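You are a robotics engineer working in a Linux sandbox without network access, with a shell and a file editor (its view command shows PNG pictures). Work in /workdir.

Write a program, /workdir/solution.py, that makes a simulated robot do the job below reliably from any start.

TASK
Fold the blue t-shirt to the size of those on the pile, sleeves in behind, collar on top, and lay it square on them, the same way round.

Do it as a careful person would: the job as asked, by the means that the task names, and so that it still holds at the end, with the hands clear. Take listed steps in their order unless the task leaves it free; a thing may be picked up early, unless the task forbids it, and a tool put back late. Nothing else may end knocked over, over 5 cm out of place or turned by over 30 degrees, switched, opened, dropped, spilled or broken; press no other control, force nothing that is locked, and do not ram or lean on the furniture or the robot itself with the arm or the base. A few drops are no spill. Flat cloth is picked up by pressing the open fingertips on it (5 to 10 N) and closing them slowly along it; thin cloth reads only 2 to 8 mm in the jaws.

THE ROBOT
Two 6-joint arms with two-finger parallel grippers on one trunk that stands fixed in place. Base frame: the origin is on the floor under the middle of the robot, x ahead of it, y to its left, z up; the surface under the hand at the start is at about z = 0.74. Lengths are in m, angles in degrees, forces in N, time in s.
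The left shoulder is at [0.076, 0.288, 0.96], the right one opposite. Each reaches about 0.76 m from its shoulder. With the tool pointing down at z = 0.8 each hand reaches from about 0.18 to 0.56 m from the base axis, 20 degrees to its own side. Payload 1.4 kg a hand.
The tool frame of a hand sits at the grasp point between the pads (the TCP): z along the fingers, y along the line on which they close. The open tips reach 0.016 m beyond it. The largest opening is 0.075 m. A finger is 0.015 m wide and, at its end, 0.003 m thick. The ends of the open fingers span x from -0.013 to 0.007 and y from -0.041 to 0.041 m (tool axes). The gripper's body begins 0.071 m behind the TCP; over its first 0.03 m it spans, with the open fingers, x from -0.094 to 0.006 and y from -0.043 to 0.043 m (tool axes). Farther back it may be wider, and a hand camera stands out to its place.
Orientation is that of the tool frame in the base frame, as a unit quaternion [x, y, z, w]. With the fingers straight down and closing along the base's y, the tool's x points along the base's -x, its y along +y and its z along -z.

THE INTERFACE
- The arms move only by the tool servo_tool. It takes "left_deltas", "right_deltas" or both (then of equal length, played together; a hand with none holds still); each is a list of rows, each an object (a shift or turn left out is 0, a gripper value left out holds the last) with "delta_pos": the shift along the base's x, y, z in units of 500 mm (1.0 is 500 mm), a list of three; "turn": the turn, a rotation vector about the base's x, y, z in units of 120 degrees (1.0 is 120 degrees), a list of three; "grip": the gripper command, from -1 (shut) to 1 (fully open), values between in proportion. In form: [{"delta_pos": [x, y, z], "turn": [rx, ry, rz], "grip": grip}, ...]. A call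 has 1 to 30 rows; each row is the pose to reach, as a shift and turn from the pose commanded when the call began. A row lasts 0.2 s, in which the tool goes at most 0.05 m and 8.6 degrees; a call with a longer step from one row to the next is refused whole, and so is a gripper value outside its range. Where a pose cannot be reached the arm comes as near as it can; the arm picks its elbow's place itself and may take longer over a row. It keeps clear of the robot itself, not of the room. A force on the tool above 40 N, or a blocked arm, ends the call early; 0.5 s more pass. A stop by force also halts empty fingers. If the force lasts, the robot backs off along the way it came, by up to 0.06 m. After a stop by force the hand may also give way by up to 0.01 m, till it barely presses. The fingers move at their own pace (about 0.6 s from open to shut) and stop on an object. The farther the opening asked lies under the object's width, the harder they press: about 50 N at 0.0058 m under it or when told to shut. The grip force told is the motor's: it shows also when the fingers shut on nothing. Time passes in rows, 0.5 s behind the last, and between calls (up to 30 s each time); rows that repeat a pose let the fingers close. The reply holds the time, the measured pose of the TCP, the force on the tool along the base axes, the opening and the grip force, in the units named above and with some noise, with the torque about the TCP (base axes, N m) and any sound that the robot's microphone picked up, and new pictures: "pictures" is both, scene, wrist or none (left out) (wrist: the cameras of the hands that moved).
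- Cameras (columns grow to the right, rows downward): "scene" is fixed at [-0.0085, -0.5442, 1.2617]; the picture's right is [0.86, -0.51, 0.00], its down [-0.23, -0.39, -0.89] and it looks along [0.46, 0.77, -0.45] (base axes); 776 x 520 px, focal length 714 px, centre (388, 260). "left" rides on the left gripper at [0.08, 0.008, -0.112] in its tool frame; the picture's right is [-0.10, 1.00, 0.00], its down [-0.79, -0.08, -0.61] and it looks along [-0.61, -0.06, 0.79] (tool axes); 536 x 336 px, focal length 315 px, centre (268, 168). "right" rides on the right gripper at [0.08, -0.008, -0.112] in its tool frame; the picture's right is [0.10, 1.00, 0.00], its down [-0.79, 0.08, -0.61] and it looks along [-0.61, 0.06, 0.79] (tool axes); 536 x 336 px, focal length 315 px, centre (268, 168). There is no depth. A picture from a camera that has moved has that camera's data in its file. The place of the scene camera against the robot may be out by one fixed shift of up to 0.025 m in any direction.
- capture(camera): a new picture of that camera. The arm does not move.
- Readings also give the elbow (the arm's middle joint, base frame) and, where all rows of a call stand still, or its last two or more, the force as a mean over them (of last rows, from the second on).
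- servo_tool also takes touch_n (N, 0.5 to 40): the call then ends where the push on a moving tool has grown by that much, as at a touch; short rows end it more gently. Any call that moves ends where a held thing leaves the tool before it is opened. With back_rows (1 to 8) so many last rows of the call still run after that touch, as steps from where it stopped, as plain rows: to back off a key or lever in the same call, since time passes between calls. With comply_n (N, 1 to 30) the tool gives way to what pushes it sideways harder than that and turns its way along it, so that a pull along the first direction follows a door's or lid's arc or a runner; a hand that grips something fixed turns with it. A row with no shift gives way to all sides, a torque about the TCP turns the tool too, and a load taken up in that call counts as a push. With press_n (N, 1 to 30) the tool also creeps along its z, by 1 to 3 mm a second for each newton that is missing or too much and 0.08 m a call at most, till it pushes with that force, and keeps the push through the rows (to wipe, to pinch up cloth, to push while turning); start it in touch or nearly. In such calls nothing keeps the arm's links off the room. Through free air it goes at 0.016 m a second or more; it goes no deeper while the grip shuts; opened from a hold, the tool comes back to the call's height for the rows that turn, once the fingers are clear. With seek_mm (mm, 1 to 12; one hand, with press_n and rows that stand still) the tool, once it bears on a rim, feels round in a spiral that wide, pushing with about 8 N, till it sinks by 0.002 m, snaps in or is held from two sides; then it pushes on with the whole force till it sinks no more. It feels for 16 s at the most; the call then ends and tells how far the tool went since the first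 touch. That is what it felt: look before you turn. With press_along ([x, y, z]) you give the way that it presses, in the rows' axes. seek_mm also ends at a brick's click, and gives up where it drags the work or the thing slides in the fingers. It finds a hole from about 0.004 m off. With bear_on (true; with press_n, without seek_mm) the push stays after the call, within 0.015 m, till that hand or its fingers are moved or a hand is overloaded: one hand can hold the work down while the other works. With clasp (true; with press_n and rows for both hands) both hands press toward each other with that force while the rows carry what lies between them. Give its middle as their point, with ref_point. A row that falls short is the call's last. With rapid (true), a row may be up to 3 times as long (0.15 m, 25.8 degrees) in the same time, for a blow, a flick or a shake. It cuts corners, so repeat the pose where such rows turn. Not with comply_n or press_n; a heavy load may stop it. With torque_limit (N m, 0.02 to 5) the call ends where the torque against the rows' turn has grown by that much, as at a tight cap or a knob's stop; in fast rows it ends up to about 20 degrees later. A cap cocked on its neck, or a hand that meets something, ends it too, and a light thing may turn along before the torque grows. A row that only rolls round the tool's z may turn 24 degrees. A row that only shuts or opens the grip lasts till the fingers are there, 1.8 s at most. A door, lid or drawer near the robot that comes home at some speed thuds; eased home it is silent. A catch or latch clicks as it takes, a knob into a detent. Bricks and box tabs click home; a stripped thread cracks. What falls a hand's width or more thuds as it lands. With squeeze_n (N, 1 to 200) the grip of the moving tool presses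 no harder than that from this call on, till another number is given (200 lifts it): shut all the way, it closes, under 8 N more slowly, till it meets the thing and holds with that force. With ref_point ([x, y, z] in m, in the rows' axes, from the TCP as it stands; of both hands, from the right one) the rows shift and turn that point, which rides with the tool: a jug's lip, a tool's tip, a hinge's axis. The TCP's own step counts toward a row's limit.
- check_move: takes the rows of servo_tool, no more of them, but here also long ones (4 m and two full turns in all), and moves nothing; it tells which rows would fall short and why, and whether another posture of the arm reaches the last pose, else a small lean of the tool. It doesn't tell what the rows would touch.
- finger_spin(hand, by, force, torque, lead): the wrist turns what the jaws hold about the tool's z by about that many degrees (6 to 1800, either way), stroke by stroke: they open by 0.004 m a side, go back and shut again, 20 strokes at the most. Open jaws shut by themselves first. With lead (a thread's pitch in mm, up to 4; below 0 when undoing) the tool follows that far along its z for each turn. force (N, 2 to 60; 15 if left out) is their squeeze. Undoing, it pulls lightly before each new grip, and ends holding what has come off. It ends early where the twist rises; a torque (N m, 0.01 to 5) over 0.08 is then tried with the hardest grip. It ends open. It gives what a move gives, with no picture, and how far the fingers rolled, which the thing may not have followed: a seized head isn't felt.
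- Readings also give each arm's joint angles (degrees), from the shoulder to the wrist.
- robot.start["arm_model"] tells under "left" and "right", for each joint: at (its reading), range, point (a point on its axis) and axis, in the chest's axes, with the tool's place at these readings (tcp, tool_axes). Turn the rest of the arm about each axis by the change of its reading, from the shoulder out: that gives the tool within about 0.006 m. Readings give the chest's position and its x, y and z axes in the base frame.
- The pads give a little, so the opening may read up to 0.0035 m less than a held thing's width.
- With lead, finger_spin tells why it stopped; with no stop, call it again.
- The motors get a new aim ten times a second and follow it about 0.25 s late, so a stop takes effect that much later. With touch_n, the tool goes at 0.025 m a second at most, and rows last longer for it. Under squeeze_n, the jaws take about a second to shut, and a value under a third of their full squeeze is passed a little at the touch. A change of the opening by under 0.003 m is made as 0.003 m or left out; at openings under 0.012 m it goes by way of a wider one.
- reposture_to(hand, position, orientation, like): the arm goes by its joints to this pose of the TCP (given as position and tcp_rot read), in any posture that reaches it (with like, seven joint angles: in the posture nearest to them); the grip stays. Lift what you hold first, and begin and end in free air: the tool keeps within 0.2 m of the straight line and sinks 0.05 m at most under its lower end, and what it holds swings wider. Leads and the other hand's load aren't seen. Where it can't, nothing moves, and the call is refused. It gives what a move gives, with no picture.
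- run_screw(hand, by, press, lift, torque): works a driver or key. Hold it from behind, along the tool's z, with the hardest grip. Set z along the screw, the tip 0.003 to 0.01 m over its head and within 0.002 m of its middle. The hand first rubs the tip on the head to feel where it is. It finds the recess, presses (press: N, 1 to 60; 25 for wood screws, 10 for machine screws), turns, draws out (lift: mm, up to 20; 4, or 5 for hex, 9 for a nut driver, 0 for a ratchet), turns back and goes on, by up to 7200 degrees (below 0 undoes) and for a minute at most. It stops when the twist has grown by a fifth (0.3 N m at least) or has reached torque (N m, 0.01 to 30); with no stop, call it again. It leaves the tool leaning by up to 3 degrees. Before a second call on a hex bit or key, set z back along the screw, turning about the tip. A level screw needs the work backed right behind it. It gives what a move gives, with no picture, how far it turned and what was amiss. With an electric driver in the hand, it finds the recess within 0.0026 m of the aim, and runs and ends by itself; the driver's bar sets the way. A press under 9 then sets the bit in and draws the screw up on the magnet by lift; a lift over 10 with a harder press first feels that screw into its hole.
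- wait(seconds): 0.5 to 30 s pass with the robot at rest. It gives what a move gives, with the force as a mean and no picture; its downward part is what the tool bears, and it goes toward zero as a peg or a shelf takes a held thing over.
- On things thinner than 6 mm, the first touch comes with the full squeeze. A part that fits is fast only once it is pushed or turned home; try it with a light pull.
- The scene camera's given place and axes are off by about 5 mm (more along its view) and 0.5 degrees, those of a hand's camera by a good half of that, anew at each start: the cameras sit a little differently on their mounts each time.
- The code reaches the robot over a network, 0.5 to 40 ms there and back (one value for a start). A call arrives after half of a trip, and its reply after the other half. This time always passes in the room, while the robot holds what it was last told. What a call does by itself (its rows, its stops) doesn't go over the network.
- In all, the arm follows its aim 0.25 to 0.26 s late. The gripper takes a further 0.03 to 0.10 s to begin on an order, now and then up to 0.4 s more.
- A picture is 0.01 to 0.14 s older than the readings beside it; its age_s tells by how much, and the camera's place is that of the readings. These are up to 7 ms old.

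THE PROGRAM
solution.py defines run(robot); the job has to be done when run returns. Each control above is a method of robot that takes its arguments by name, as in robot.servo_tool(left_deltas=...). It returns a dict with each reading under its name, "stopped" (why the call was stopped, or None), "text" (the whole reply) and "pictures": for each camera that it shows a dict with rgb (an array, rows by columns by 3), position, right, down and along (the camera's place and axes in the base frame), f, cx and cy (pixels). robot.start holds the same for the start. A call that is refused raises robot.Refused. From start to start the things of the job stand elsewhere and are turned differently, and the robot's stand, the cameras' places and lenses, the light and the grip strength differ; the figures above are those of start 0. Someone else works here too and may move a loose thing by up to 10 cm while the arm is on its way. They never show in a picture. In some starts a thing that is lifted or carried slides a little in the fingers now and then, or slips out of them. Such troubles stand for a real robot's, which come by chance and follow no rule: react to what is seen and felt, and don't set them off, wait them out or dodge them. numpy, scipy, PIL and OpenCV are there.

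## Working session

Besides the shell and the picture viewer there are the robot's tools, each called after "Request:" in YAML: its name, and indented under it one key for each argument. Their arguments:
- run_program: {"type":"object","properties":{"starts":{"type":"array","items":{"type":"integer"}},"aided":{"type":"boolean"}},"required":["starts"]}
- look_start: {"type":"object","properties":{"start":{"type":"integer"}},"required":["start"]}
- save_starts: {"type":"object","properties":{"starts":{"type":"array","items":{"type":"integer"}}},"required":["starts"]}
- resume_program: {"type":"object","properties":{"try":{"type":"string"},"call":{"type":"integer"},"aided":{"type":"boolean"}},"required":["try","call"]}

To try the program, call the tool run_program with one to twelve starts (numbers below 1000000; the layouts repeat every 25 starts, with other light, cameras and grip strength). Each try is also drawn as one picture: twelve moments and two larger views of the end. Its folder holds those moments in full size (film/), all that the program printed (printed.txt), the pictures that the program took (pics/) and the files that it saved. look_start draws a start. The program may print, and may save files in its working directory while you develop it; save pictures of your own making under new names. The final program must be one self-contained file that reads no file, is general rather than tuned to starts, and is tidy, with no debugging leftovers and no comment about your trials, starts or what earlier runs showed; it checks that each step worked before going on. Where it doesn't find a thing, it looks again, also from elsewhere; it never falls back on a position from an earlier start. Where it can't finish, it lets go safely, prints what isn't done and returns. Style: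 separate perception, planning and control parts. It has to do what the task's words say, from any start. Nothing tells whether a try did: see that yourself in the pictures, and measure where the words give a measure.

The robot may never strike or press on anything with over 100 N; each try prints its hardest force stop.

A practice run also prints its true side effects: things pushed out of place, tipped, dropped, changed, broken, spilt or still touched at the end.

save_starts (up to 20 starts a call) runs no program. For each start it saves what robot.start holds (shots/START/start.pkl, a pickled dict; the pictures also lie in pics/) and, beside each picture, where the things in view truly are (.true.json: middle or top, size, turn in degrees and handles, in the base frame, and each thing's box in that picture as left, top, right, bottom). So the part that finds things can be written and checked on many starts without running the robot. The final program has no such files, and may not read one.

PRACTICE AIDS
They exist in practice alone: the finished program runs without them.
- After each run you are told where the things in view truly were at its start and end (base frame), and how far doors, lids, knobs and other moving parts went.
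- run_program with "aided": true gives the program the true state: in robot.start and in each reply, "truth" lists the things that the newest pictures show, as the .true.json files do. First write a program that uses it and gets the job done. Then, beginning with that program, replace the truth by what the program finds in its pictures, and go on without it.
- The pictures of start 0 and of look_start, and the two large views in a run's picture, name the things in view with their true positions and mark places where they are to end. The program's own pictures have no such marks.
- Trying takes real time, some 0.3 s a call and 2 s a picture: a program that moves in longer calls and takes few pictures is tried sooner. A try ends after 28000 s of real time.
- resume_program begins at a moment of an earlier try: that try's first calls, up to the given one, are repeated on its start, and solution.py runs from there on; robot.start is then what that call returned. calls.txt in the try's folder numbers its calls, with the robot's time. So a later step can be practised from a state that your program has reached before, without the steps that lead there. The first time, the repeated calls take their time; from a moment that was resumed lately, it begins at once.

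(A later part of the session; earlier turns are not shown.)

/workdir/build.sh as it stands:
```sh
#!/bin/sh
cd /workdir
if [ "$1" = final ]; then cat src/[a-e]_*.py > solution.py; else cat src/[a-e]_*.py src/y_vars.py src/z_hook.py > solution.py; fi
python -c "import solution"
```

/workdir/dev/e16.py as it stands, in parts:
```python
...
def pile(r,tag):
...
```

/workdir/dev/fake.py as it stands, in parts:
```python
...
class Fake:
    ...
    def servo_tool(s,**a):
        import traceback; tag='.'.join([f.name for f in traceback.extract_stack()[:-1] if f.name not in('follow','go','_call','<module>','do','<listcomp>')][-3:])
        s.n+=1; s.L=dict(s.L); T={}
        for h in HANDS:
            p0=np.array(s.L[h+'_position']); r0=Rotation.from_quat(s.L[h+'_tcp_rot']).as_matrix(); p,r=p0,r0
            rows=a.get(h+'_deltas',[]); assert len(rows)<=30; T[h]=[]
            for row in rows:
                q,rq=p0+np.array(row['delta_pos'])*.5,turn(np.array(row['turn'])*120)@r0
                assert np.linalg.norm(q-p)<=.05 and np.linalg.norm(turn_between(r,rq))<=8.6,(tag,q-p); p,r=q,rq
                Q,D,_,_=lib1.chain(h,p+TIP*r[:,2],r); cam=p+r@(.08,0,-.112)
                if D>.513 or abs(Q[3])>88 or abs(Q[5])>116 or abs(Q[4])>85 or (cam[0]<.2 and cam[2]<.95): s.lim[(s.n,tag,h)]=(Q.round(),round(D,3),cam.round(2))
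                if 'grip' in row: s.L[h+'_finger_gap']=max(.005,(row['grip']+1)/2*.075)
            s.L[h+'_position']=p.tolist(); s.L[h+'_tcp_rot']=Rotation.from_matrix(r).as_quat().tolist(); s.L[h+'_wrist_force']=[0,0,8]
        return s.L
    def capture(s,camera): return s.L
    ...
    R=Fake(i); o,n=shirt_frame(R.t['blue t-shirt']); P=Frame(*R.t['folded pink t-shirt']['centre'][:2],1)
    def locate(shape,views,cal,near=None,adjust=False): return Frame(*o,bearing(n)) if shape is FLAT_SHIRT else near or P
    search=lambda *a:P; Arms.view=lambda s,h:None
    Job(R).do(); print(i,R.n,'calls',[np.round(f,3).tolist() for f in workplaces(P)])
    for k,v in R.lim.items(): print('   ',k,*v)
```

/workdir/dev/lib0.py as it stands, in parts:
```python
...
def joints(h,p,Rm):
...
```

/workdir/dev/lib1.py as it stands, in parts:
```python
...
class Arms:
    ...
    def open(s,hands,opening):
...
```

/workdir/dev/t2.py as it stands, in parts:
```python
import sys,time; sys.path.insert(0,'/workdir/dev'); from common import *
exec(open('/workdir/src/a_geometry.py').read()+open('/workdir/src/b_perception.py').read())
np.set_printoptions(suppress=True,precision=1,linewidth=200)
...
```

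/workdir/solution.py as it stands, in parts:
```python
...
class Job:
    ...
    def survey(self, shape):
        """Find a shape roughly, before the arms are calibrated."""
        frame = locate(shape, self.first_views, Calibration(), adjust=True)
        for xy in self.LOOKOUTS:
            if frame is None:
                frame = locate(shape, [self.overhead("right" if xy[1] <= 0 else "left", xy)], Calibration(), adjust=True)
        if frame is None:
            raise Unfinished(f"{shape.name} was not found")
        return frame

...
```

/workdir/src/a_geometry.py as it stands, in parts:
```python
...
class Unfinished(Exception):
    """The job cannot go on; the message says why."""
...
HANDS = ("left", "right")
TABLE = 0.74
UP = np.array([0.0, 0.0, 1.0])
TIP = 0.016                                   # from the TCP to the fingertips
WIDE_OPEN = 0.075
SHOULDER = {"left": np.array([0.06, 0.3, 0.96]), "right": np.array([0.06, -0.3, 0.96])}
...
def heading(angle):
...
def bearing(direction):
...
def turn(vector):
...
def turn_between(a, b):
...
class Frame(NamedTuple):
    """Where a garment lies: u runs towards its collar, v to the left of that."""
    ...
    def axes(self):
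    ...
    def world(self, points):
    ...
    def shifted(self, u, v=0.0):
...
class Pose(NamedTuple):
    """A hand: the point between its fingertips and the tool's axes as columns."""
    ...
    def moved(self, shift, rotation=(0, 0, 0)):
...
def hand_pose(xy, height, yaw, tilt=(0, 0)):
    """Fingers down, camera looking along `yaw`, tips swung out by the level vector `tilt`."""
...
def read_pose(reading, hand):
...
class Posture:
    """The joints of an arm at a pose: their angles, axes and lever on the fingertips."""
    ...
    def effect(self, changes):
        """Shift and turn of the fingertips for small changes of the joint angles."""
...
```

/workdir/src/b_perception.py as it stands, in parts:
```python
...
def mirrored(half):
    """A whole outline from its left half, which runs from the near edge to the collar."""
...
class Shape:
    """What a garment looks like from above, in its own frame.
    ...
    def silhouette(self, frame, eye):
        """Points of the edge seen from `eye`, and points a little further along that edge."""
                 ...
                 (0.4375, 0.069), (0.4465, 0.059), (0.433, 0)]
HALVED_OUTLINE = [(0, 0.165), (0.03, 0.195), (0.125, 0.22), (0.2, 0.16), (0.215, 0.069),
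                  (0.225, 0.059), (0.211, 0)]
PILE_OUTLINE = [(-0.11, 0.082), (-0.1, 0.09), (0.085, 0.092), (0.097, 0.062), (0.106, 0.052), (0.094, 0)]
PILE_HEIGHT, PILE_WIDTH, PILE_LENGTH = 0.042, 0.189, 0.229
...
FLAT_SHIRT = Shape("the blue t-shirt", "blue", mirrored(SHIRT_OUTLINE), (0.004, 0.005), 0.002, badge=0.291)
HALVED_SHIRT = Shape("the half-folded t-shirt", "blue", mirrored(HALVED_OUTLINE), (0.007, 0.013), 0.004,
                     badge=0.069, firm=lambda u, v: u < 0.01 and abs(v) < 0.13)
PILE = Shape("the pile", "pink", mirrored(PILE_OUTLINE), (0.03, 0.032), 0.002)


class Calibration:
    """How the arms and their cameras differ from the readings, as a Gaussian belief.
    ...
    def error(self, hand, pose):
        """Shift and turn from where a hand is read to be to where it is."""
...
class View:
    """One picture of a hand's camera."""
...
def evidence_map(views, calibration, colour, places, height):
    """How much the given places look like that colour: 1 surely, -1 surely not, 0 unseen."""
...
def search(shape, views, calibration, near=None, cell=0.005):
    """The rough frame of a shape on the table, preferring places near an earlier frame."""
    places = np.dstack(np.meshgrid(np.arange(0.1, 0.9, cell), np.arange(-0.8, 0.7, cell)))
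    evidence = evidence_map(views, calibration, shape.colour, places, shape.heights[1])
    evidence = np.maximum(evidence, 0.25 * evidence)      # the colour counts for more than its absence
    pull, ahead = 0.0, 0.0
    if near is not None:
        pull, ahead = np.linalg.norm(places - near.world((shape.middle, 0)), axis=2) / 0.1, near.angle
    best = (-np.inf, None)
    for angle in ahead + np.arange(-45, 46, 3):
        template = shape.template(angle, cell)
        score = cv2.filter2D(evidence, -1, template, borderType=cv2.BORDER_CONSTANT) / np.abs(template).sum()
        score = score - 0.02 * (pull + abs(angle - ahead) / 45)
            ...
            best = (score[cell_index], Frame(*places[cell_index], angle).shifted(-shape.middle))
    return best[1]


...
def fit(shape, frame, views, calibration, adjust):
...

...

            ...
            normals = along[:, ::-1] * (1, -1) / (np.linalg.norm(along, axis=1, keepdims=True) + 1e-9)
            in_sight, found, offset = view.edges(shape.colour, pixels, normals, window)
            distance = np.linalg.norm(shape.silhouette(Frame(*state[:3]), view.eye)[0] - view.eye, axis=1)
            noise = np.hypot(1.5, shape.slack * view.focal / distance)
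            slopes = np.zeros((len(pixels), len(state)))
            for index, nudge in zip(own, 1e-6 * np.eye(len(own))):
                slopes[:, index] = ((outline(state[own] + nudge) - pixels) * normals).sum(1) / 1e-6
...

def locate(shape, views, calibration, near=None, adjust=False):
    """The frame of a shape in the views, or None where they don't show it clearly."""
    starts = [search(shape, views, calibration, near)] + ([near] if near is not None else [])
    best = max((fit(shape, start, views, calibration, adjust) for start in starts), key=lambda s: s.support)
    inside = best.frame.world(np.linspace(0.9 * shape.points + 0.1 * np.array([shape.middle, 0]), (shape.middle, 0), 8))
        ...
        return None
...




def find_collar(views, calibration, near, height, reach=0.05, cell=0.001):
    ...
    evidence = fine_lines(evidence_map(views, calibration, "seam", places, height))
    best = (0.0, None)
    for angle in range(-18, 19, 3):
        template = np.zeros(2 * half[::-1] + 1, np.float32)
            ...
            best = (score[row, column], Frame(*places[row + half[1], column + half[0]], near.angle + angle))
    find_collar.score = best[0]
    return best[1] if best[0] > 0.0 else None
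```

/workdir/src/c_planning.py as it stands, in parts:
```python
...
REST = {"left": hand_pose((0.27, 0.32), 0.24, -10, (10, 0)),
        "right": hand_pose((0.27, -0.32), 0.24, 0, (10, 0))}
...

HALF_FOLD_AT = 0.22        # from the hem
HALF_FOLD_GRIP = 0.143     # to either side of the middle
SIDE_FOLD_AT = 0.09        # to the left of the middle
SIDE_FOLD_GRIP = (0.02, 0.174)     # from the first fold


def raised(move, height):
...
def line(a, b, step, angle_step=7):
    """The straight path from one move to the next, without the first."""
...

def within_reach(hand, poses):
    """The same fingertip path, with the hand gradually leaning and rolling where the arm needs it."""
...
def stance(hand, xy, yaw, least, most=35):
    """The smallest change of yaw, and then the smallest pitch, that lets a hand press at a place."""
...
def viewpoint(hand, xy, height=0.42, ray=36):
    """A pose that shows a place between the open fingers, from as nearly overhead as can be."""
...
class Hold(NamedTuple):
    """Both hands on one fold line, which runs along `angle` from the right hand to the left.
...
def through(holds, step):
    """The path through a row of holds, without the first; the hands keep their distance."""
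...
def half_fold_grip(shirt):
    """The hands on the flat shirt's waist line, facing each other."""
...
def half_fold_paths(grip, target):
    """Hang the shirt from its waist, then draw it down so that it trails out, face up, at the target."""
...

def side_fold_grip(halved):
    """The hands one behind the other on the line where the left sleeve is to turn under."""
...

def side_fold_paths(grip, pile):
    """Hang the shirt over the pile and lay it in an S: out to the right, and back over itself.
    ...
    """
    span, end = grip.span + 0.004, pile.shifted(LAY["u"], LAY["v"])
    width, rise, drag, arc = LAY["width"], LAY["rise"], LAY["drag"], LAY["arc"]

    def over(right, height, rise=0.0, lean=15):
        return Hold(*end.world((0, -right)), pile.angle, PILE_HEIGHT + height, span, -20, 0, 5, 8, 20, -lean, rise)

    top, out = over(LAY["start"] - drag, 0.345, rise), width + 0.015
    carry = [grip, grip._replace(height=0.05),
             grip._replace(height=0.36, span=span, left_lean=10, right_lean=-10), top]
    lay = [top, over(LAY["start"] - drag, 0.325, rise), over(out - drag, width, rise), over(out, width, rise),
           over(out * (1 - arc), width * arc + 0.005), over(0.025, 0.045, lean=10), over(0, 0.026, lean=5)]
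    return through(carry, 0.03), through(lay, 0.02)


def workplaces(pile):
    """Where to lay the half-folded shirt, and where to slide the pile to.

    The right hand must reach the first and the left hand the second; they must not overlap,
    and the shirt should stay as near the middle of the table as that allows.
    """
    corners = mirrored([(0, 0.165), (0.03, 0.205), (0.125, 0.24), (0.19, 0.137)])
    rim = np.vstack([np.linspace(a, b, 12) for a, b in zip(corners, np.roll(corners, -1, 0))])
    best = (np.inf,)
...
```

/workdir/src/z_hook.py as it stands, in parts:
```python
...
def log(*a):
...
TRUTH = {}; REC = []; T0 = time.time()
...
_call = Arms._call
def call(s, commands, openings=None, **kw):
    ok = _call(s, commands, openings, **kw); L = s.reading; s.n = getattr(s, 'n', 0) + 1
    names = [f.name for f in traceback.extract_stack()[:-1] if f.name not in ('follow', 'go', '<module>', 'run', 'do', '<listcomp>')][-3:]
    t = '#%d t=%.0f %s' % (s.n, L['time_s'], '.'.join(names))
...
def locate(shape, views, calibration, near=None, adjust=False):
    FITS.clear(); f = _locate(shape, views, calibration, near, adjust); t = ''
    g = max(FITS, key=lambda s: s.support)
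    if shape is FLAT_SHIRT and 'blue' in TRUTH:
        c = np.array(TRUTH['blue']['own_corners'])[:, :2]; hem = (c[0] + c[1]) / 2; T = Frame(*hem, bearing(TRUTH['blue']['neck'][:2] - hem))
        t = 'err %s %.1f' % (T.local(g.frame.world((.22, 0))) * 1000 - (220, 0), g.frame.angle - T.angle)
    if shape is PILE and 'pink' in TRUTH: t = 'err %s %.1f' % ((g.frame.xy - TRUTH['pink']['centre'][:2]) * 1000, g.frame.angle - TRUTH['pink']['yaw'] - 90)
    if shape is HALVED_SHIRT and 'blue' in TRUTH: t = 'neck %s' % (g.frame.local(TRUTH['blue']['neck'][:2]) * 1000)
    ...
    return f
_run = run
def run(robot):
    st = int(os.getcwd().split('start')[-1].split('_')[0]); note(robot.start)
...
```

```bash
cd /workdir && cp -r src dev/src_027 && python - <<'EOF'
p='src/b_perception.py'; s=open(p).read()
s=s.replace('''HALVED_OUTLINE = [(0, 0.165), (0.03, 0.195), (0.125, 0.22), (0.2, 0.16), (0.215, 0.069),
                  (0.225, 0.059), (0.211, 0)]''','''HALVED_OUTLINE = [(0, 0.165), (0.03, 0.195), (0.125, 0.22), (0.2, 0.16), (0.218, 0.069),
                  (0.227, 0.059), (0.214, 0)]''')
s=s.replace('''(0.007, 0.013), 0.004,
                     badge=0.069, firm=lambda u, v: u < 0.01 and abs(v) < 0.13)
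PILE = Shape("the pile", "pink", mirrored(PILE_OUTLINE), (0.03, 0.032), 0.002)
''','''(0.007, 0.013), 0.005,
                     badge=0.07, firm=lambda u, v: u < 0.01 and abs(v) < 0.13)
PILE = Shape("the pile", "pink", mirrored(PILE_OUTLINE), (0.03, 0.032), 0.002)
PACKET = Shape("the folded t-shirt", "blue", mirrored(PILE_OUTLINE), (0.046, 0.054), 0.01, badge=-0.045)
COLLAR_ON_HALVED, COLLAR_ON_PACKET = 0.181, 0.065      # u of the collar's middle
''')
s=s.replace('''    """The rough frame of a shape on the table, preferring places near an earlier frame."""''','''    """The rough frame of a shape on the table, preferring places near an earlier frame, or None."""''')
s=s.replace("    best = (-np.inf, None)\n    for angle in ahead","    best = (0.05, None)\n    for angle in ahead")
s=s.replace('''            in_sight, found, offset = view.edges(shape.colour, pixels, normals, window)
            distance = np.linalg.norm(shape.silhouette(Frame(*state[:3]), view.eye)[0] - view.eye, axis=1)
            noise = np.hypot(1.5, shape.slack * view.focal / distance)
''','''            distance = np.linalg.norm(shape.silhouette(Frame(*state[:3]), view.eye)[0] - view.eye, axis=1)
            noise = np.hypot(1.5, shape.slack * view.focal / distance)
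            in_sight, found, offset = view.edges(shape.colour, pixels, normals, max(window, int(2 * noise.mean())))
''')
s=s.replace('''    starts = [search(shape, views, calibration, near)] + ([near] if near is not None else [])
    best = max(''','''    starts = [start for start in (search(shape, views, calibration, near), near) if start]
    if not starts:
        return None
    best = max(''')
s=s.replace('''    find_collar.score = best[0]
    return best[1] if best[0] > 0.0 else None
''','''    return best[1]
''').replace("    best = (0.0, None)\n    for angle in range(-18","    best = (0.3, None)\n    for angle in range(-18")
s+='''

def overhang(views, calibration, pile, cell=0.003):
    """How far the blue cloth reaches beyond the pile's far, near, left and right edge."""
    steps = np.arange(-0.3, 0.3, cell)
    local = np.dstack(np.meshgrid(steps, steps))
    blue = evidence_map(views, calibration, "blue", pile.world(local), PACKET.heights[1]) > 0.3
    blue = cv2.morphologyEx(blue.astype(np.uint8), cv2.MORPH_OPEN, np.ones((3, 3), np.uint8))
    labels = cv2.connectedComponents(blue)[1]
    on_pile = labels[(np.abs(local) < (PILE_LENGTH / 2, PILE_WIDTH / 2)).all(2) & (blue > 0)]
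    cloth = local[np.isin(labels, on_pile)]
    if not len(cloth):
        return np.full(4, -np.inf)
    (far, left), (near, right) = cloth.max(0), -cloth.min(0)
    return np.array([far, near, left, right]) - np.repeat([PILE_LENGTH, PILE_WIDTH], 2) / 2
'''
open(p,'w').write(s)

p='src/c_planning.py'; s=open(p).read()
s=s.replace('''HALF_FOLD_AT = 0.22        # from the hem
HALF_FOLD_GRIP = 0.143     # to either side of the middle
SIDE_FOLD_AT = 0.09        # to the left of the middle
SIDE_FOLD_GRIP = (0.02, 0.174)     # from the first fold
''','''HALF_FOLD_AT = 0.218              # from the hem
HALF_FOLD_GRIP = 0.143            # to either side of the middle
SIDE_FOLD_AT = 0.09               # to the left of the middle
SIDE_FOLD_GRIP = (0.02, -0.008)   # beyond the first fold, and beyond the collar's middle
''')
a=s.index('def side_fold_grip'); b=s.index('def side_fold_paths')
s=s[:a]+'''def side_fold_grip(halved, collar):
    """The hands one behind the other on the line where the left sleeve is to turn under."""
    near = halved.world((SIDE_FOLD_GRIP[0], SIDE_FOLD_AT))
    far = halved.world(halved.local(collar.xy) + (SIDE_FOLD_GRIP[1], SIDE_FOLD_AT))
    angle = bearing(far - near)
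    left_yaw, left_pitch = stance("left", far, angle - 10, 5)
    right_yaw, right_pitch = stance("right", near, angle, 28, 40)
    return Hold(*(near + far) / 2, angle, 0.003, np.linalg.norm(far - near),
                left_yaw - 10, right_yaw, left_pitch, right_pitch)


LAY = dict(u=-0.002, v=0.056, width=0.16, rise=0.03, skew=0.012, arc=0.62, start=0.03, twist=0.0)


'''+s[b:]
a=s.index('    span, end = grip.span + 0.004'); b=s.index('def workplaces')
s=s[:a]+'''    span, end = grip.span + 0.004, pile.shifted(LAY["u"], LAY["v"])
    width, rise, skew, arc = LAY["width"], LAY["rise"], LAY["skew"], LAY["arc"]

    def over(right, height, rise=0.0, lean=15):
        ahead = skew * rise / LAY["rise"]
        return Hold(*end.world((ahead, -right)), pile.angle + LAY["twist"], PILE_HEIGHT + height, span, -20, 0, 5, 8, 20, -lean, rise)

    top, out = over(LAY["start"], 0.345, rise), width + 0.015
    carry = [grip, grip._replace(height=0.05),
             grip._replace(height=0.36, span=span, left_lean=10, right_lean=-10), top]
    lay = [top, over(LAY["start"], 0.325, rise), over(out, width, rise),
           over(out * (1 - arc), width * arc + 0.005), over(0.025, 0.045, lean=10), over(0, 0.026, lean=5)]
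    return through(carry, 0.03), through(lay, 0.02)


def pile_hover(hand, pile):
    """A hand a little above where it will let go of the shirt, with the pile in its view."""
    u, yaw, pitch = {"left": (0.04, -20, 5), "right": (-0.085, 0, 0)}[hand]
    return {hand: hand_pose(pile.world((u, 0.02)), 0.14, pile.angle + yaw, pitch * heading(pile.angle + yaw))}


'''+s[b:]
a=s.index('def workplaces')
s=s[:a]+'''def pile_station(pile, halved, margin=0.012):
    """Where to slide the pile to: towards the left arm, as far as the half-folded shirt allows."""
    corners = mirrored([(0, 0.165), (0.03, 0.205), (0.125, 0.24), (0.19, 0.137)])
    rim = pile.local(halved.world(np.vstack(np.linspace(corners, np.roll(corners, -1, 0), 12))))
    room = rim[rim[:, 0] < PILE_LENGTH / 2 + 0.02, 1].min(initial=np.inf) - PILE_WIDTH / 2 - margin
    return pile.shifted(0, min(room, (-0.13 - pile.y) / pile.axes[1, 1]))


def half_fold_place(pile):
    """Where to lay the half-folded shirt.

    The right hand must reach it, and the left hand must reach the pile once that stands
    beside it; within these bounds it stays as near the middle of the table as it can.
    """
    def cost(halved):
        right_reach = np.linalg.norm(halved.world((0.2, -HALF_FOLD_GRIP)) - SHOULDER["right"][:2])
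        left_reach = np.linalg.norm(pile_station(pile, halved, 0.02).world((0.065, -0.105)) - SHOULDER["left"][:2])
        return (halved.y + halved.world((0.125, 0.24))[1]
                + 4 * max(0, right_reach - 0.68) + 4 * max(0, left_reach - 0.67) + 4 * max(0, -0.19 - pile_station(pile, halved, 0.02).y))

    places = [Frame(x, y, angle) for x in np.arange(0.37, 0.425, 0.01) for y in np.arange(-0.06, 0.2, 0.01)
              for angle in range(35, 51, 5)]
    return min((place for place in places if place.world((-0.05, HALF_FOLD_GRIP))[0] > 0.255
                and place.world((-0.115, SIDE_FOLD_AT))[0] > 0.22), key=cost)


def pusher(pile, way, gap, height):
    """The right hand's open fingertips beside the pile, to push it to its left (1) or right (-1).

    Pushing to the right, with the shirt on top, the fingers lean well away from its edge.
    """
    xy = pile.world((0.004, -way * (PILE_WIDTH / 2 + 0.004 + gap)))
    return {"right": hand_pose(xy, height, pile.angle - 90 * way, (8 if way > 0 else -18) * pile.axes[1])}


'''
open(p,'w').write(s)
EOF
cat > src/d_control.py <<'EOF'
# ======================================================================================
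# Control
# ======================================================================================

class Arms:
    """Moves the hands through true poses, allowing for the calibration and the soft joints."""
    STIFFNESS = np.array([80, 72, 80, 20, 30, 30.0])      # N m per radian
    EMPTY = 0.001                                         # a smaller opening has no cloth in it

    def __init__(self, robot, calibration):
        self.robot, self.calibration, self.reading = robot, calibration, robot.start
        self.sent = {hand: read_pose(robot.start, hand) for hand in HANDS}

    # ---- state

    def _true(self, hand, pose):
        return pose.moved(*self.calibration.error(hand, pose))

    def aim(self, hands=HANDS):
        return {hand: self._true(hand, self.sent[hand]) for hand in hands}

    def where(self, hand):
        return self._true(hand, read_pose(self.reading, hand))

    def distance(self, move):
        return max(np.linalg.norm(self.where(hand).tip - pose.tip) for hand, pose in move.items())

    def gap(self, hand):
        return self.reading[hand + "_finger_gap"]

    def holds(self, hand):
        return self.EMPTY < self.gap(hand) < 0.015

    def push_down(self, hand):
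        return self.reading.get(hand + "_mean force", self.reading[hand + "_wrist_force"])[2]

    def view(self, hand):
        return View({**self.reading, "pictures": self.robot.capture(camera=hand)["pictures"]}, hand)

    # ---- calls

    def _commands(self, path, ease):
        """The poses to command so that the fingertips truly follow the path."""
        columns = {}
        for hand in path[0]:
            poses = [move[hand].moved(0, -self.calibration.error(hand, move[hand])[1]) for move in path]
            poses = within_reach(hand, poses) if ease else poses
            columns[hand] = [p.moved(-self.calibration.error(hand, p)[0]) for p in poses]
        commands, last = [], self.sent
        for poses in zip(*columns.values()):
            move = dict(zip(columns, poses))
            commands += line(last, move, 0.045, 8)
            last = move
        return commands

    def _call(self, commands, openings=()):
        """One call of servo_tool; tells whether it ran to its end."""
        rows = {}
        for hand in commands[0]:
            start = self.sent[hand]
            rows[hand + "_deltas"] = [
                {"delta_pos": ((pose.tip - start.tip - TIP * (pose.rot - start.rot)[:, 2]) / 0.5).tolist(),
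                 "turn": (turn_between(start.rot, pose.rot) / 120).tolist()}
                for pose in (move[hand] for move in commands)]
            for row, opening in zip(rows[hand + "_deltas"], openings):
                row["grip"] = 2 * float(opening) / WIDE_OPEN - 1
        self.reading = self.robot.servo_tool(**rows)
        whole = not self.reading["stopped"] and "out of reach" not in self.reading["text"]
        self.sent.update(commands[-1] if whole else {hand: read_pose(self.reading, hand) for hand in commands[0]})
        return whole

    def follow(self, path, opening=None, settle=0, ease=True):
        """Run along a path; tells whether it got to the end."""
        commands = self._commands(path, ease)
        commands += commands[-1:] * settle
        openings = [] if opening is None else [opening] * 30
        return all(self._call(commands[first:first + 30], openings) for first in range(0, len(commands), 30))

    def go(self, *moves, step=0.04, **options):
        """Straight through the given moves; tells whether it got to the end."""
        path, last = [], self.aim()
        for move in moves:
            path += line(last, move, step)
            last = move
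        return self.follow(path, **options)

    def grip(self, hands, opening):
        self._call([{hand: self.sent[hand] for hand in hands}], [opening])

    # ---- with empty hands

    def fly(self, move):
        """Through free air, above everything on the table; tells whether the open hands arrived."""
        def above(poses):
            return {hand: pose.moved(UP * max(0, TABLE + 0.16 - pose.tip[2])) for hand, pose in poses.items()}

        for _ in range(2):
            start, end = above(self.aim(move)), above(move)
            between = {hand: halfway(hand, start[hand], end[hand]) for hand in move}
            if self.go(start, between, end, move, opening=WIDE_OPEN, settle=1) or self.distance(move) < 0.015:
                return True
        return False

    def rest(self, *hands):
        for hand in hands:
            if self.distance({hand: REST[hand]}) > 0.03:
                self.fly({hand: REST[hand]})

    def push(self, pile, goal):
        """From above the pile's side: slide it sideways to the goal; tells whether nothing was in the way."""
        way = np.sign(pile.local(goal.xy)[1])
        down = (self.go(pusher(pile, way, 0.04, 0.03)) and self.go(pusher(pile, way, 0.04, 0.011), step=0.01, settle=1)
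                and self.where("right").tip[2] < TABLE + 0.025)
        done = down and self.go(pusher(goal, way, 0, 0.011), step=0.018, settle=1)
        clear = {"right": self.aim()["right"].moved(np.append(-0.025 * way * pile.axes[1], 0.01))}
        self.go(clear, raised(clear, 0.14))
        return done

    # ---- with cloth

    def _pressing(self, move, forces):
        """The aim beyond a touch at which the soft joints yield so as to press straight down."""
        aim = {}
        for hand, pose in move.items():
            posture = Posture(hand, pose)
            aim[hand] = pose.moved(*posture.effect(-np.degrees(forces[hand] * posture.levers[:, 2] / self.STIFFNESS)))
        return aim

    def pinch(self, move, opening, force):
        """Press the open fingertips on the cloth and close them slowly along it."""
        touch = {hand: p.moved(UP * max(-0.007 * p.rot[2, 0], 0.013 * p.rot[2, 0])) for hand, p in move.items()}
        forces = dict.fromkeys(move, force)
        self.go(raised(touch, 0.02), step=0.03, opening=opening, ease=False)
        self.go(touch, self._pressing(touch, forces), step=0.007, settle=3, ease=False)
        for _ in range(2):
            missing = {hand: force - self.push_down(hand) for hand in move}
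            if max(missing.values()) < 1.5:
                break
            forces = {hand: forces[hand] + np.clip(missing[hand], 0, 4) for hand in move}
            self.go(self._pressing(touch, forces), step=0.007, settle=3, ease=False)
        aim = {hand: self.sent[hand] for hand in move}
        rows = [raised(aim, 0.0003 * (row % 2)) for row in range(7)]      # moving rows keep their pace
        if not self._call(rows, np.linspace(opening, 0.008, 8)[1:]):
            self._call(line(self.sent, aim, 0.01))
        self.grip(move, 0.0)
        for hand in move:
            if self.reading[hand + "_grasp_force"] < 25:      # the jaws stopped before the cloth gave
                self.grip([hand], self.gap(hand))
                self.grip([hand], 0.0)

    def carry(self, path, settle):
        """Follow a path with the cloth in both hands; gives the part that is left when one loses it."""
        for _ in range(3):
            if self.follow(path, settle=settle):
                return []
            path = path[int(np.argmin([self.distance(move) for move in path])):]
            if not all(map(self.holds, HANDS)):
                break
        return path

    def release(self, direction, floor, length):
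        """Open a little and draw the fingers out of the fold, smoothing its edge down as they go."""
        self.grip(HANDS, 0.02)
        start = self.aim()
        stroke = [{hand: Pose(np.append(p.tip[:2] + out * direction, TABLE + floor + height), p.rot)
                   for hand, p in start.items()} for out, height in ((0.02, 0.018), (0.035, 0.009), (length, 0.009))]
        self.go(*stroke, step=0.012)
        self.go(raised(stroke[-1], 0.06), raised(stroke[-1], 0.16))

    def let_go(self):
        """Set down whatever the hands still hold, open them and lift them clear."""
        holding = [hand for hand in HANDS if self.holds(hand)]
        if holding:
            lowest = min(pose.tip[2] for pose in self.aim(holding).values())
            self.go(raised(self.aim(), min(0, TABLE + PILE_HEIGHT + 0.04 - lowest)), step=0.02)
        self.grip(HANDS, 0.03)
        self.go(raised(self.aim(), 0.06), step=0.02)


EOF
cat > src/e_job.py <<'EOF'
# ======================================================================================
# Job
# ======================================================================================

class Job:
    LOOKOUTS = [(0.38, -0.42), (0.42, 0.0), (0.4, -0.22), (0.42, 0.2)]
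    GLANCES = [(0, 0), (-0.05, -0.04), (0.04, 0.05)]
    TRIES = 3

    def __init__(self, robot):
        self.calibration = Calibration()
        self.arms = Arms(robot, self.calibration)
        self.first_views = [View(robot.start, hand) for hand in HANDS]
        self.home = self.pile = None        # where the pile belongs, and where it is

    # ---- looking

    def overhead(self, xy):
        hand, other = HANDS if xy[1] > 0.15 else HANDS[::-1]
        self.arms.rest(other)
        self.arms.fly({hand: viewpoint(hand, xy)})
        return self.arms.view(hand)

    def find(self, shape, near=None, wide=True):
        """Look for a shape from overhead: round where it should be, then all over the table."""
        places = [near.world((shape.middle, 0)) + glance for glance in self.GLANCES] if near else []
        for xy in places + (self.LOOKOUTS if wide else []):
            views = [self.overhead(xy)]
            frame = locate(shape, views, self.calibration, near, adjust=shape is FLAT_SHIRT)
            glimpse = not frame and search(shape, views, self.calibration, near)
            if glimpse and np.linalg.norm(glimpse.world((shape.middle, 0)) - xy) > 0.05:
                views = [self.overhead(glimpse.world((shape.middle, 0)))]
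                frame = locate(shape, views, self.calibration, glimpse, adjust=shape is FLAT_SHIRT)
            if frame:
                return frame
        return None

    def need(self, shape, near=None):
        frame = self.find(shape, near)
        if frame is None:
            raise Unfinished(f"{shape.name} was not found")
        return frame

    def approach(self, shape, frame, hover, adjust=False):
        """Bring hands to their hover over a thing, following it till they see it where they expect it."""
        for _ in range(self.TRIES + 1):
            move = hover(frame)
            if not self.arms.fly(move):
                raise Unfinished(f"the way to {shape.name} is blocked")
            seen = locate(shape, [self.arms.view(hand) for hand in move], self.calibration, frame, adjust)
            if seen and seen.distance(frame) < 0.03:
                return seen
            frame = seen or self.need(shape, frame)
        raise Unfinished(f"{shape.name} could not be seen clearly from close by")

    # ---- handling the cloth

    def take(self, move, opening, wanted):
        """Pinch the cloth with both hands; one that catches too few layers tries again, pressing harder."""
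        todo = dict(move)
        self.arms.pinch(todo, opening, 7)
        for force in (8, 9):
            todo = {hand: move[hand] for hand in todo if self.arms.gap(hand) < wanted[hand]}
            if todo:
                self.arms.grip(todo, 0.02)
                self.arms.go(raised(todo, 0.03), step=0.015)
                self.arms.pinch(todo, opening, force)
        return all(map(self.arms.holds, HANDS))

    def fold(self, grip, opening, wanted, carry, lay):
        """Take the cloth, hang it up and lay it down; if it is lost on the way up, put it back."""
        left = self.arms.carry(carry, settle=4) if self.take(grip.move(), opening, wanted) else carry
        if left:
            self.arms.follow(carry[:len(carry) - len(left) + 1][::-1])
            self.arms.let_go()
            return False
        left = self.arms.carry(lay, settle=1)
        if left and not self.arms.follow(left):
            raise Unfinished("the t-shirt could not be laid down")
        return True

    # ---- steps

    def meet_shirt(self, shirt, *levels):
        """Come down over the flat shirt; its known outline calibrates both arms on the way."""
        for height, span in levels:
            def hover(frame):
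                return half_fold_grip(frame)._replace(height=height, span=span).move()

            shirt = self.approach(FLAT_SHIRT, shirt, hover, adjust=True)
        return shirt

    def fold_in_half(self, shirt):
        """Fold the hem half behind the collar half; gives the frame of the half-folded shirt."""
        place = half_fold_place(self.pile)
        for _ in range(self.TRIES):
            shirt = self.meet_shirt(shirt, (0.15, 0.34), (0.05, 2 * HALF_FOLD_GRIP))
            grip = half_fold_grip(shirt)
            if self.fold(grip, 0.06, dict.fromkeys(HANDS, 0.0024), *half_fold_paths(grip, place)):
                self.arms.release(-place.axes[0], 0, 0.05)
                return self.need(HALVED_SHIRT, place.shifted(-0.025))
            shirt = self.need(FLAT_SHIRT, shirt)
        raise Unfinished("the t-shirt would not stay in the fingers")

    def fetch_pile(self, halved):
        """Slide the pile to where both hands reach it, and measure it there with each."""
        self.arms.rest("left")
        for attempt in range(self.TRIES):
            way = np.sign(self.pile.local(pile_station(self.pile, halved).xy)[1])
            self.pile = self.approach(PILE, self.pile, lambda frame: pusher(frame, way, 0.04, 0.12))
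            if attempt == 0:
                self.home = self.pile
            station = pile_station(self.pile, halved)
            if self.arms.push(self.pile, station):
                self.pile = station
            self.pile = self.approach(PILE, self.pile, lambda frame: pile_hover("right", frame))
            if abs(self.pile.local(station.xy)[1]) < 0.03:
                return
        raise Unfinished("the pile could not be slid within reach of both hands")

    def measure_pile(self):
        """Look at the pile with each hand from where it will lay, so that both agree on its place."""
        for _ in range(self.TRIES):
            views = []
            for hand, other in (("right", "left"), ("left", "right")):
                self.arms.rest(other)
                self.arms.fly(pile_hover(hand, self.pile))
                views.append(self.arms.view(hand))
            seen = locate(PILE, views, self.calibration, self.pile, adjust=True)
            if seen and seen.distance(self.pile) < 0.04:
                self.pile = seen
                return
            self.pile = seen or self.need(PILE, self.pile)
        raise Unfinished("the pile could not be seen clearly from close by")

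    def meet_halved_shirt(self, halved):
        """Hover over the half-folded shirt: the right hand finds the fold, the left hand the collar."""
        collar = halved.shifted(COLLAR_ON_HALVED)
        for height in (0.07, 0.07, 0.11, 0.07):
            hover = side_fold_grip(halved.shifted(-0.025), collar.shifted(-0.025))._replace(height=height).move()
            if self.arms.distance({"left": hover["left"]}) > 0.15:
                self.arms.rest("right")
                self.arms.fly(raised({"left": hover["left"]}, 0.16 - height))
            if not self.arms.fly(hover):
                raise Unfinished("the way to the half-folded t-shirt is blocked")
            seen = locate(HALVED_SHIRT, [self.arms.view("right")], self.calibration, halved)
            neck = seen and find_collar([self.arms.view("left")], self.calibration, seen.shifted(COLLAR_ON_HALVED),
                                        HALVED_SHIRT.heights[1])
            if neck and seen.distance(halved) < 0.035:
                return side_fold_grip(seen, neck)
            halved = seen or self.need(HALVED_SHIRT, halved)
            collar = halved.shifted(COLLAR_ON_HALVED)
        raise Unfinished("the collar of the half-folded t-shirt was not found")

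    def fold_onto_pile(self, halved):
        """Fold both sides behind the front, laying the shirt on the pile as it folds."""
        for _ in range(self.TRIES):
            self.measure_pile()
            grip = self.meet_halved_shirt(halved)
            if self.fold(grip, 0.065, {"left": 0.0036, "right": 0.0026}, *side_fold_paths(grip, self.pile)):
                self.arms.release(self.pile.axes[1], PILE_HEIGHT + 0.003, 0.06)
                return
            halved = self.need(HALVED_SHIRT, halved)
        raise Unfinished("the half-folded t-shirt would not stay in the fingers")

    def faults(self):
        """What is wrong with the folded shirt on the pile."""
        views = [self.overhead(self.pile.xy + glance) for glance in self.GLANCES[:2]]
        collar = find_collar(views[:1], self.calibration, self.pile.shifted(COLLAR_ON_PACKET), PACKET.heights[1])
        edges = overhang(views, self.calibration, self.pile)
        faults = []
        if collar is None or abs(self.pile.local(collar.xy)[1]) > 0.025:
            faults.append("the collar does not show in the middle on top")
        if np.abs(edges).max() > 0.025 or np.abs(edges[::2] + edges[1::2]).max() > 0.025:
            faults.append("the folded t-shirt does not match the pile's edges")
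        return faults

    def return_pile(self):
        """Slide the pile back to where it stood."""
        for _ in range(self.TRIES):
            sideways = self.pile.local(self.home.xy)[1]
            if abs(sideways) < 0.025:
                break
            self.arms.rest("left")
            goal = self.pile.shifted(0, sideways)._replace(x=self.home.x, angle=self.home.angle)
            if self.arms.fly(pusher(self.pile, np.sign(sideways), 0.04, 0.12)) and self.arms.push(self.pile, goal):
                self.pile = goal
            self.pile = self.find(PACKET, self.pile, wide=False) or self.need(PILE, self.pile)
        if np.linalg.norm(self.pile.xy - self.home.xy) > 0.045:
            raise Unfinished("the pile is not back in its place")

    def fold_shirt(self):
        shirt = locate(FLAT_SHIRT, self.first_views, Calibration(), adjust=True) or self.need(FLAT_SHIRT)
        shirt = self.meet_shirt(shirt, (0.24, 0.42))
        self.pile = self.need(PILE)
        halved = self.fold_in_half(shirt)
        self.fetch_pile(halved)
        self.fold_onto_pile(halved)
        return self.faults()


def run(robot):
    job, undone = Job(robot), []
    try:
        undone += job.fold_shirt()
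    except (Unfinished, robot.Refused) as reason:
        undone.append(f"the t-shirt is not folded on the pile: {reason}")
        job.arms.let_go()
    try:
        if job.home:
            job.return_pile()
    except (Unfinished, robot.Refused) as reason:
        undone.append(str(reason))
    job.arms.rest("right", "left")
    print("Not done: " + "; ".join(undone) if undone else "Done: the t-shirt lies folded on the pile.")
EOF
python - <<'EOF'
p='/workdir/src/c_planning.py'; s=open(p).read()
s=s.replace('''def within_reach(''','''def halfway(hand, a, b):
    """The pose between two others; where the wrist rolls far, it does so the way round that is free."""
    middle = (a.tip + b.tip) / 2
    if abs(Posture(hand, a).roll - Posture(hand, b).roll) > 120:
        return hand_pose(middle, middle[2] - TABLE, bearing(middle - SHOULDER[hand]))
    return Pose(middle, turn(turn_between(a.rot, b.rot) / 2) @ a.rot)


def within_reach(''')
open(p,'w').write(s)
p='/workdir/src/z_hook.py'; s=open(p).read()
s=s.replace("def call(s, commands, openings=None, **kw):\n    ok = _call(s, commands, openings, **kw)","def call(s, commands, openings=()):\n    ok = _call(s, commands, openings)")
s=s.replace("'do', '<listcomp>')]","'<genexpr>', '<listcomp>', '_run_code', '_run_module_as_main')]")
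s=s.replace("    g = max(FITS, key=lambda s: s.support)\n","    if not FITS: log('LOC', shape.name, [getattr(v, 'index', -1) for v in views], 'NOTHING'); return f\n    g = max(FITS, key=lambda s: s.support)\n")
s=s.replace("if shape is PILE and 'pink'","if shape in (PILE, PACKET) and 'pink'")
s=s.replace("_run = run\n","""_collar = find_collar
def find_collar(views, calibration, near, height):
    c = _collar(views, calibration, near, height)
    log('COL', [v.index for v in views], *([near.local(c.xy) * 1000, c.angle - near.angle] if c else ['NONE']), *(['neck', c.local(TRUTH['blue']['neck'][:2]) * 1000] if c and 'blue' in TRUTH else [])); return c
_overhang = overhang
def overhang(views, calibration, pile):
    o = _overhang(views, calibration, pile); log('OVER', [v.index for v in views], o * 1000, 'pile', '(%.4f %.4f %.1f)' % pile); return o
_run = run
""")
open(p,'w').write(s)
p='/workdir/dev/fake.py'; s=open(p).read()
a=s.index("    def locate(")
s=s[:a]+'''    def locate(shape,views,cal,near=None,adjust=False): return Frame(*o,bearing(n)) if shape is FLAT_SHIRT else near or P
    search=lambda *a:P; Arms.view=lambda s,h:None; find_collar=lambda v,c,near,h:near; overhang=lambda *a:np.zeros(4)
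    run(R); H=half_fold_place(P); print(i,R.n,'calls',np.round(P,3),np.round(H,3),np.round(pile_station(P,H.shifted(-.025)),3))
    for k,v in R.lim.items(): print('   ',k,*v)
'''
s=s.replace("s.L[h+'_wrist_force']=[0,0,8]","s.L[h+'_wrist_force']=[0,0,8]; s.L[h+'_grasp_force']=50").replace("'do','<listcomp>'","'<genexpr>','<listcomp>'")
open(p,'w').write(s)
EOF
./build.sh && time python dev/fake.py 0 1 2 3 4 7 8 13 15 16 2>&1 | grep -v Done
```

```text
0 47 calls [ 0.327 -0.485  1.   ] [ 0.42 -0.05 50.  ] [ 0.322 -0.207  1.   ]
    (13, 'fold_shirt.fold_in_half.release', 'left') [-58.  38. 106.  30.  13. -17.] 0.36 [0.19 0.05 0.86]
    (14, 'fold_shirt.fold_in_half.release', 'left') [-58.  31. 102.  41.  13. -17.] 0.372 [0.19 0.05 0.92]
    (17, 'fetch_pile.approach.fly', 'right') [  5. -15. 135.  29.  -3. 116.] 0.254 [ 0.36 -0.17  1.06]
    (34, 'fold_onto_pile.fold.carry', 'right') [ 34.   2. 140.  28.  -0.  33.] 0.233 [ 0.14 -0.16  0.92]
    (35, 'fold_onto_pile.release.grip', 'right') [ 34.   2. 140.  28.  -0.  33.] 0.233 [ 0.14 -0.16  0.92]
    (36, 'fold_shirt.fold_onto_pile.release', 'right') [ 44.  12. 133.  26.  -2.  43.] 0.261 [ 0.14 -0.1   0.91]
    (37, 'fold_shirt.fold_onto_pile.release', 'right') [ 44.   7. 130.  34.  -2.  43.] 0.273 [ 0.14 -0.1   0.94]
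1 48 calls [ 0.377 -0.385  1.   ] [ 0.41  0.   50.  ] [ 0.374 -0.215  1.   ]
    (13, 'fold_shirt.fold_in_half.release', 'left') [-55.  30. 119.  23.  12. -14.] 0.312 [0.18 0.1  0.86]
    (14, 'fold_shirt.fold_in_half.release', 'left') [-55.  22. 115.  36.  12. -14.] 0.326 [0.18 0.1  0.92]
    (17, 'fetch_pile.approach.fly', 'right') [ 14.  -9. 130.  28.  -5. 124.] 0.272 [ 0.37 -0.12  1.06]
    (35, 'fold_onto_pile.fold.carry', 'right') [ 26.  10. 131.  30.   1.  25.] 0.27 [ 0.2  -0.17  0.92]
    (36, 'fold_onto_pile.release.grip', 'right') [ 26.  10. 131.  30.   1.  25.] 0.27 [ 0.2  -0.17  0.92]
    (37, 'fold_shirt.fold_onto_pile.release', 'right') [ 36.  18. 125.  28.  -1.  35.] 0.293 [ 0.19 -0.11  0.91]
    (38, 'fold_shirt.fold_onto_pile.release', 'right') [ 36.  14. 122.  35.  -1.  35.] 0.304 [ 0.19 -0.11  0.94]
2 47 calls [ 0.327 -0.385  1.   ] [ 0.4  -0.03 50.  ] [ 0.324 -0.206  1.   ]
    (11, 'fold_in_half.fold.carry', 'left') [-51.  29. 117.  26.  12. -10.] 0.32 [0.2  0.11 0.87]
    (12, 'fold_in_half.release.grip', 'left') [-51.  29. 117.  26.  12. -10.] 0.32 [0.2  0.11 0.87]
    (13, 'fold_shirt.fold_in_half.release', 'left') [-59.  34. 114.  27.  13. -18.] 0.333 [0.17 0.07 0.86]
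    (14, 'fold_shirt.fold_in_half.release', 'left') [-59.  26. 110.  39.  13. -18.] 0.346 [0.17 0.07 0.92]
    (17, 'fetch_pile.approach.fly', 'right') [ 13. -17. 132.  35.  -5. 124.] 0.264 [ 0.35 -0.14  1.08]
    (34, 'fold_onto_pile.fold.carry', 'right') [ 34.   2. 140.  28.  -0.  33.] 0.234 [ 0.15 -0.16  0.92]
    (35, 'fold_onto_pile.release.grip', 'right') [ 34.   2. 140.  28.  -0.  33.] 0.234 [ 0.15 -0.16  0.92]
    (36, 'fold_shirt.fold_onto_pile.release', 'right') [ 44.  12. 133.  26.  -2.  43.] 0.263 [ 0.14 -0.1   0.91]
    (37, 'fold_shirt.fold_onto_pile.release', 'right') [ 44.   8. 130.  34.  -2.  43.] 0.275 [ 0.14 -0.1   0.94]
3 48 calls [ 0.377 -0.335  1.   ] [ 0.41  0.   50.  ] [ 0.375 -0.215  1.   ]
    (13, 'fold_shirt.fold_in_half.release', 'left') [-55.  30. 119.  23.  12. -14.] 0.312 [0.18 0.1  0.86]
    (14, 'fold_shirt.fold_in_half.release', 'left') [-55.  22. 115.  36.  12. -14.] 0.326 [0.18 0.1  0.92]
    (35, 'fold_onto_pile.fold.carry', 'right') [ 26.  10. 131.  30.   1.  25.] 0.27 [ 0.2  -0.17  0.92]
    (36, 'fold_onto_pile.release.grip', 'right') [ 26.  10. 131.  30.   1.  25.] 0.27 [ 0.2  -0.17  0.92]
    (37, 'fold_shirt.fold_onto_pile.release', 'right') [ 36.  18. 124.  28.  -1.  35.] 0.294 [ 0.2  -0.11  0.91]
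    (38, 'fold_shirt.fold_onto_pile.release', 'right') [ 36.  14. 121.  35.  -1.  35.] 0.305 [ 0.2  -0.11  0.94]
4 47 calls [ 0.327 -0.435  1.   ] [ 0.4  -0.03 50.  ] [ 0.323 -0.206  1.   ]
    (11, 'fold_in_half.fold.carry', 'left') [-51.  29. 117.  26.  12. -10.] 0.32 [0.2  0.11 0.87]
    (12, 'fold_in_half.release.grip', 'left') [-51.  29. 117.  26.  12. -10.] 0.32 [0.2  0.11 0.87]
    (13, 'fold_shirt.fold_in_half.release', 'left') [-59.  34. 114.  27.  13. -18.] 0.333 [0.17 0.07 0.86]
    (14, 'fold_shirt.fold_in_half.release', 'left') [-59.  26. 110.  39.  13. -18.] 0.346 [0.17 0.07 0.92]
    (17, 'fetch_pile.approach.fly', 'right') [-42.   5. 114.  60.  16. 122.] 0.331 [ 0.4  -0.45  1.06]
    (34, 'fold_onto_pile.fold.carry', 'right') [ 34.   2. 140.  28.  -0.  33.] 0.234 [ 0.14 -0.16  0.92]
    (35, 'fold_onto_pile.release.grip', 'right') [ 34.   2. 140.  28.  -0.  33.] 0.234 [ 0.14 -0.16  0.92]
    (36, 'fold_shirt.fold_onto_pile.release', 'right') [ 44.  12. 133.  26.  -2.  43.] 0.262 [ 0.14 -0.1   0.91]
    (37, 'fold_shirt.fold_onto_pile.release', 'right') [ 44.   7. 130.  34.  -2.  43.] 0.274 [ 0.14 -0.1   0.94]
7 48 calls [ 0.377 -0.485  1.   ] [ 0.41  0.   50.  ] [ 0.372 -0.215  1.   ]
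    (13, 'fold_shirt.fold_in_half.release', 'left') [-55.  30. 119.  23.  12. -14.] 0.312 [0.18 0.1  0.86]
    (14, 'fold_shirt.fold_in_half.release', 'left') [-55.  22. 115.  36.  12. -14.] 0.326 [0.18 0.1  0.92]
    (17, 'fetch_pile.approach.fly', 'right') [-39.  13. 106.  58.  17. 133.] 0.357 [ 0.44 -0.48  1.06]
    (18, 'fetch_pile.approach.fly', 'right') [-43.  20.  97.  63.  16. 119.] 0.385 [ 0.44 -0.49  1.05]
    (35, 'fold_onto_pile.fold.carry', 'right') [ 27.  10. 131.  30.   1.  26.] 0.268 [ 0.19 -0.17  0.92]
    (36, 'fold_onto_pile.release.grip', 'right') [ 27.  10. 131.  30.   1.  26.] 0.268 [ 0.19 -0.17  0.92]
    (37, 'fold_shirt.fold_onto_pile.release', 'right') [ 37.  18. 125.  28.  -1.  36.] 0.292 [ 0.19 -0.11  0.91]
    (38, 'fold_shirt.fold_onto_pile.release', 'right') [ 37.  14. 122.  35.  -1.  36.] 0.303 [ 0.19 -0.11  0.94]
8 48 calls [ 0.377 -0.435  1.   ] [ 0.41  0.   50.  ] [ 0.373 -0.215  1.   ]
    (13, 'fold_shirt.fold_in_half.release', 'left') [-55.  30. 119.  23.  12. -14.] 0.312 [0.18 0.1  0.86]
    (14, 'fold_shirt.fold_in_half.release', 'left') [-55.  22. 115.  36.  12. -14.] 0.326 [0.18 0.1  0.92]
    (17, 'fetch_pile.approach.fly', 'right') [-36.  11. 108.  58.  16. 127.] 0.351 [ 0.44 -0.44  1.06]
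    (18, 'fetch_pile.approach.fly', 'right') [-38.  15. 104.  60.  16. 120.] 0.364 [ 0.44 -0.45  1.05]
    (35, 'fold_onto_pile.fold.carry', 'right') [ 26.  10. 131.  30.   1.  26.] 0.269 [ 0.19 -0.17  0.92]
    (36, 'fold_onto_pile.release.grip', 'right') [ 26.  10. 131.  30.   1.  26.] 0.269 [ 0.19 -0.17  0.92]
    (37, 'fold_shirt.fold_onto_pile.release', 'right') [ 37.  18. 125.  28.  -1.  35.] 0.293 [ 0.19 -0.11  0.91]
    (38, 'fold_shirt.fold_onto_pile.release', 'right') [ 37.  14. 122.  35.  -1.  35.] 0.303 [ 0.19 -0.11  0.94]
13 48 calls [ 0.427 -0.385  1.   ] [ 0.4   0.04 50.  ] [ 0.424 -0.197  1.   ]
    (11, 'fold_in_half.fold.carry', 'left') [-43.  20. 131.  18.  10.  -2.] 0.267 [0.2  0.18 0.87]
    (12, 'fold_in_half.release.grip', 'left') [-43.  20. 131.  18.  10.  -2.] 0.267 [0.2  0.18 0.87]
    (13, 'fold_shirt.fold_in_half.release', 'left') [-52.  24. 130.  18.  12. -11.] 0.274 [0.17 0.14 0.86]
    (14, 'fold_shirt.fold_in_half.release', 'left') [-52.  14. 125.  32.  12. -11.] 0.29 [0.17 0.14 0.92]
15 47 calls [ 0.327 -0.535  1.   ] [ 0.42 -0.06 50.  ] [ 0.321 -0.217  1.   ]
    (13, 'fold_shirt.fold_in_half.release', 'left') [-59.  39. 103.  31.  13. -18.] 0.368 [0.19 0.04 0.86]
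    (14, 'fold_shirt.fold_in_half.release', 'left') [-59.  32.  99.  42.  13. -18.] 0.381 [0.19 0.04 0.92]
    (17, 'fetch_pile.approach.fly', 'right') [ -0. -17. 132.  34.  -1. 118.] 0.264 [ 0.37 -0.19  1.08]
    (34, 'fold_onto_pile.fold.carry', 'right') [ 32.   1. 142.  28.   0.  31.] 0.227 [ 0.14 -0.17  0.92]
    (35, 'fold_onto_pile.release.grip', 'right') [ 32.   1. 142.  28.   0.  31.] 0.227 [ 0.14 -0.17  0.92]
    (36, 'fold_shirt.fold_onto_pile.release', 'right') [ 43.  10. 135.  26.  -2.  42.] 0.254 [ 0.14 -0.11  0.91]
    (37, 'fold_shirt.fold_onto_pile.release', 'right') [ 43.   6. 132.  33.  -2.  42.] 0.266 [ 0.14 -0.11  0.94]
16 47 calls [ 0.327 -0.335  1.   ] [ 0.4  -0.03 50.  ] [ 0.325 -0.206  1.   ]
    (11, 'fold_in_half.fold.carry', 'left') [-51.  29. 117.  26.  12. -10.] 0.32 [0.2  0.11 0.87]
    (12, 'fold_in_half.release.grip', 'left') [-51.  29. 117.  26.  12. -10.] 0.32 [0.2  0.11 0.87]
    (13, 'fold_shirt.fold_in_half.release', 'left') [-59.  34. 114.  27.  13. -18.] 0.333 [0.17 0.07 0.86]
    (14, 'fold_shirt.fold_in_half.release', 'left') [-59.  26. 110.  39.  13. -18.] 0.346 [0.17 0.07 0.92]
    (17, 'fetch_pile.approach.fly', 'right') [-27.  -7. 125.  56.  15. 144.] 0.29 [ 0.4  -0.38  1.06]
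    (18, 'fetch_pile.approach.fly', 'right') [-34.   1. 118.  60.  14. 122.] 0.316 [ 0.4  -0.39  1.05]
    (34, 'fold_onto_pile.fold.carry', 'right') [ 33.   2. 140.  28.  -0.  32.] 0.235 [ 0.15 -0.16  0.92]
    (35, 'fold_onto_pile.release.grip', 'right') [ 33.   2. 140.  28.  -0.  32.] 0.235 [ 0.15 -0.16  0.92]
    (36, 'fold_shirt.fold_onto_pile.release', 'right') [ 44.  12. 133.  26.  -2.  43.] 0.263 [ 0.15 -0.1   0.91]
    (37, 'fold_shirt.fold_onto_pile.release', 'right') [ 44.   8. 129.  34.  -2.  43.] 0.275 [ 0.15 -0.1   0.94]
real	0m7.337s
user	0m7.443s
sys	0m0.097s
```

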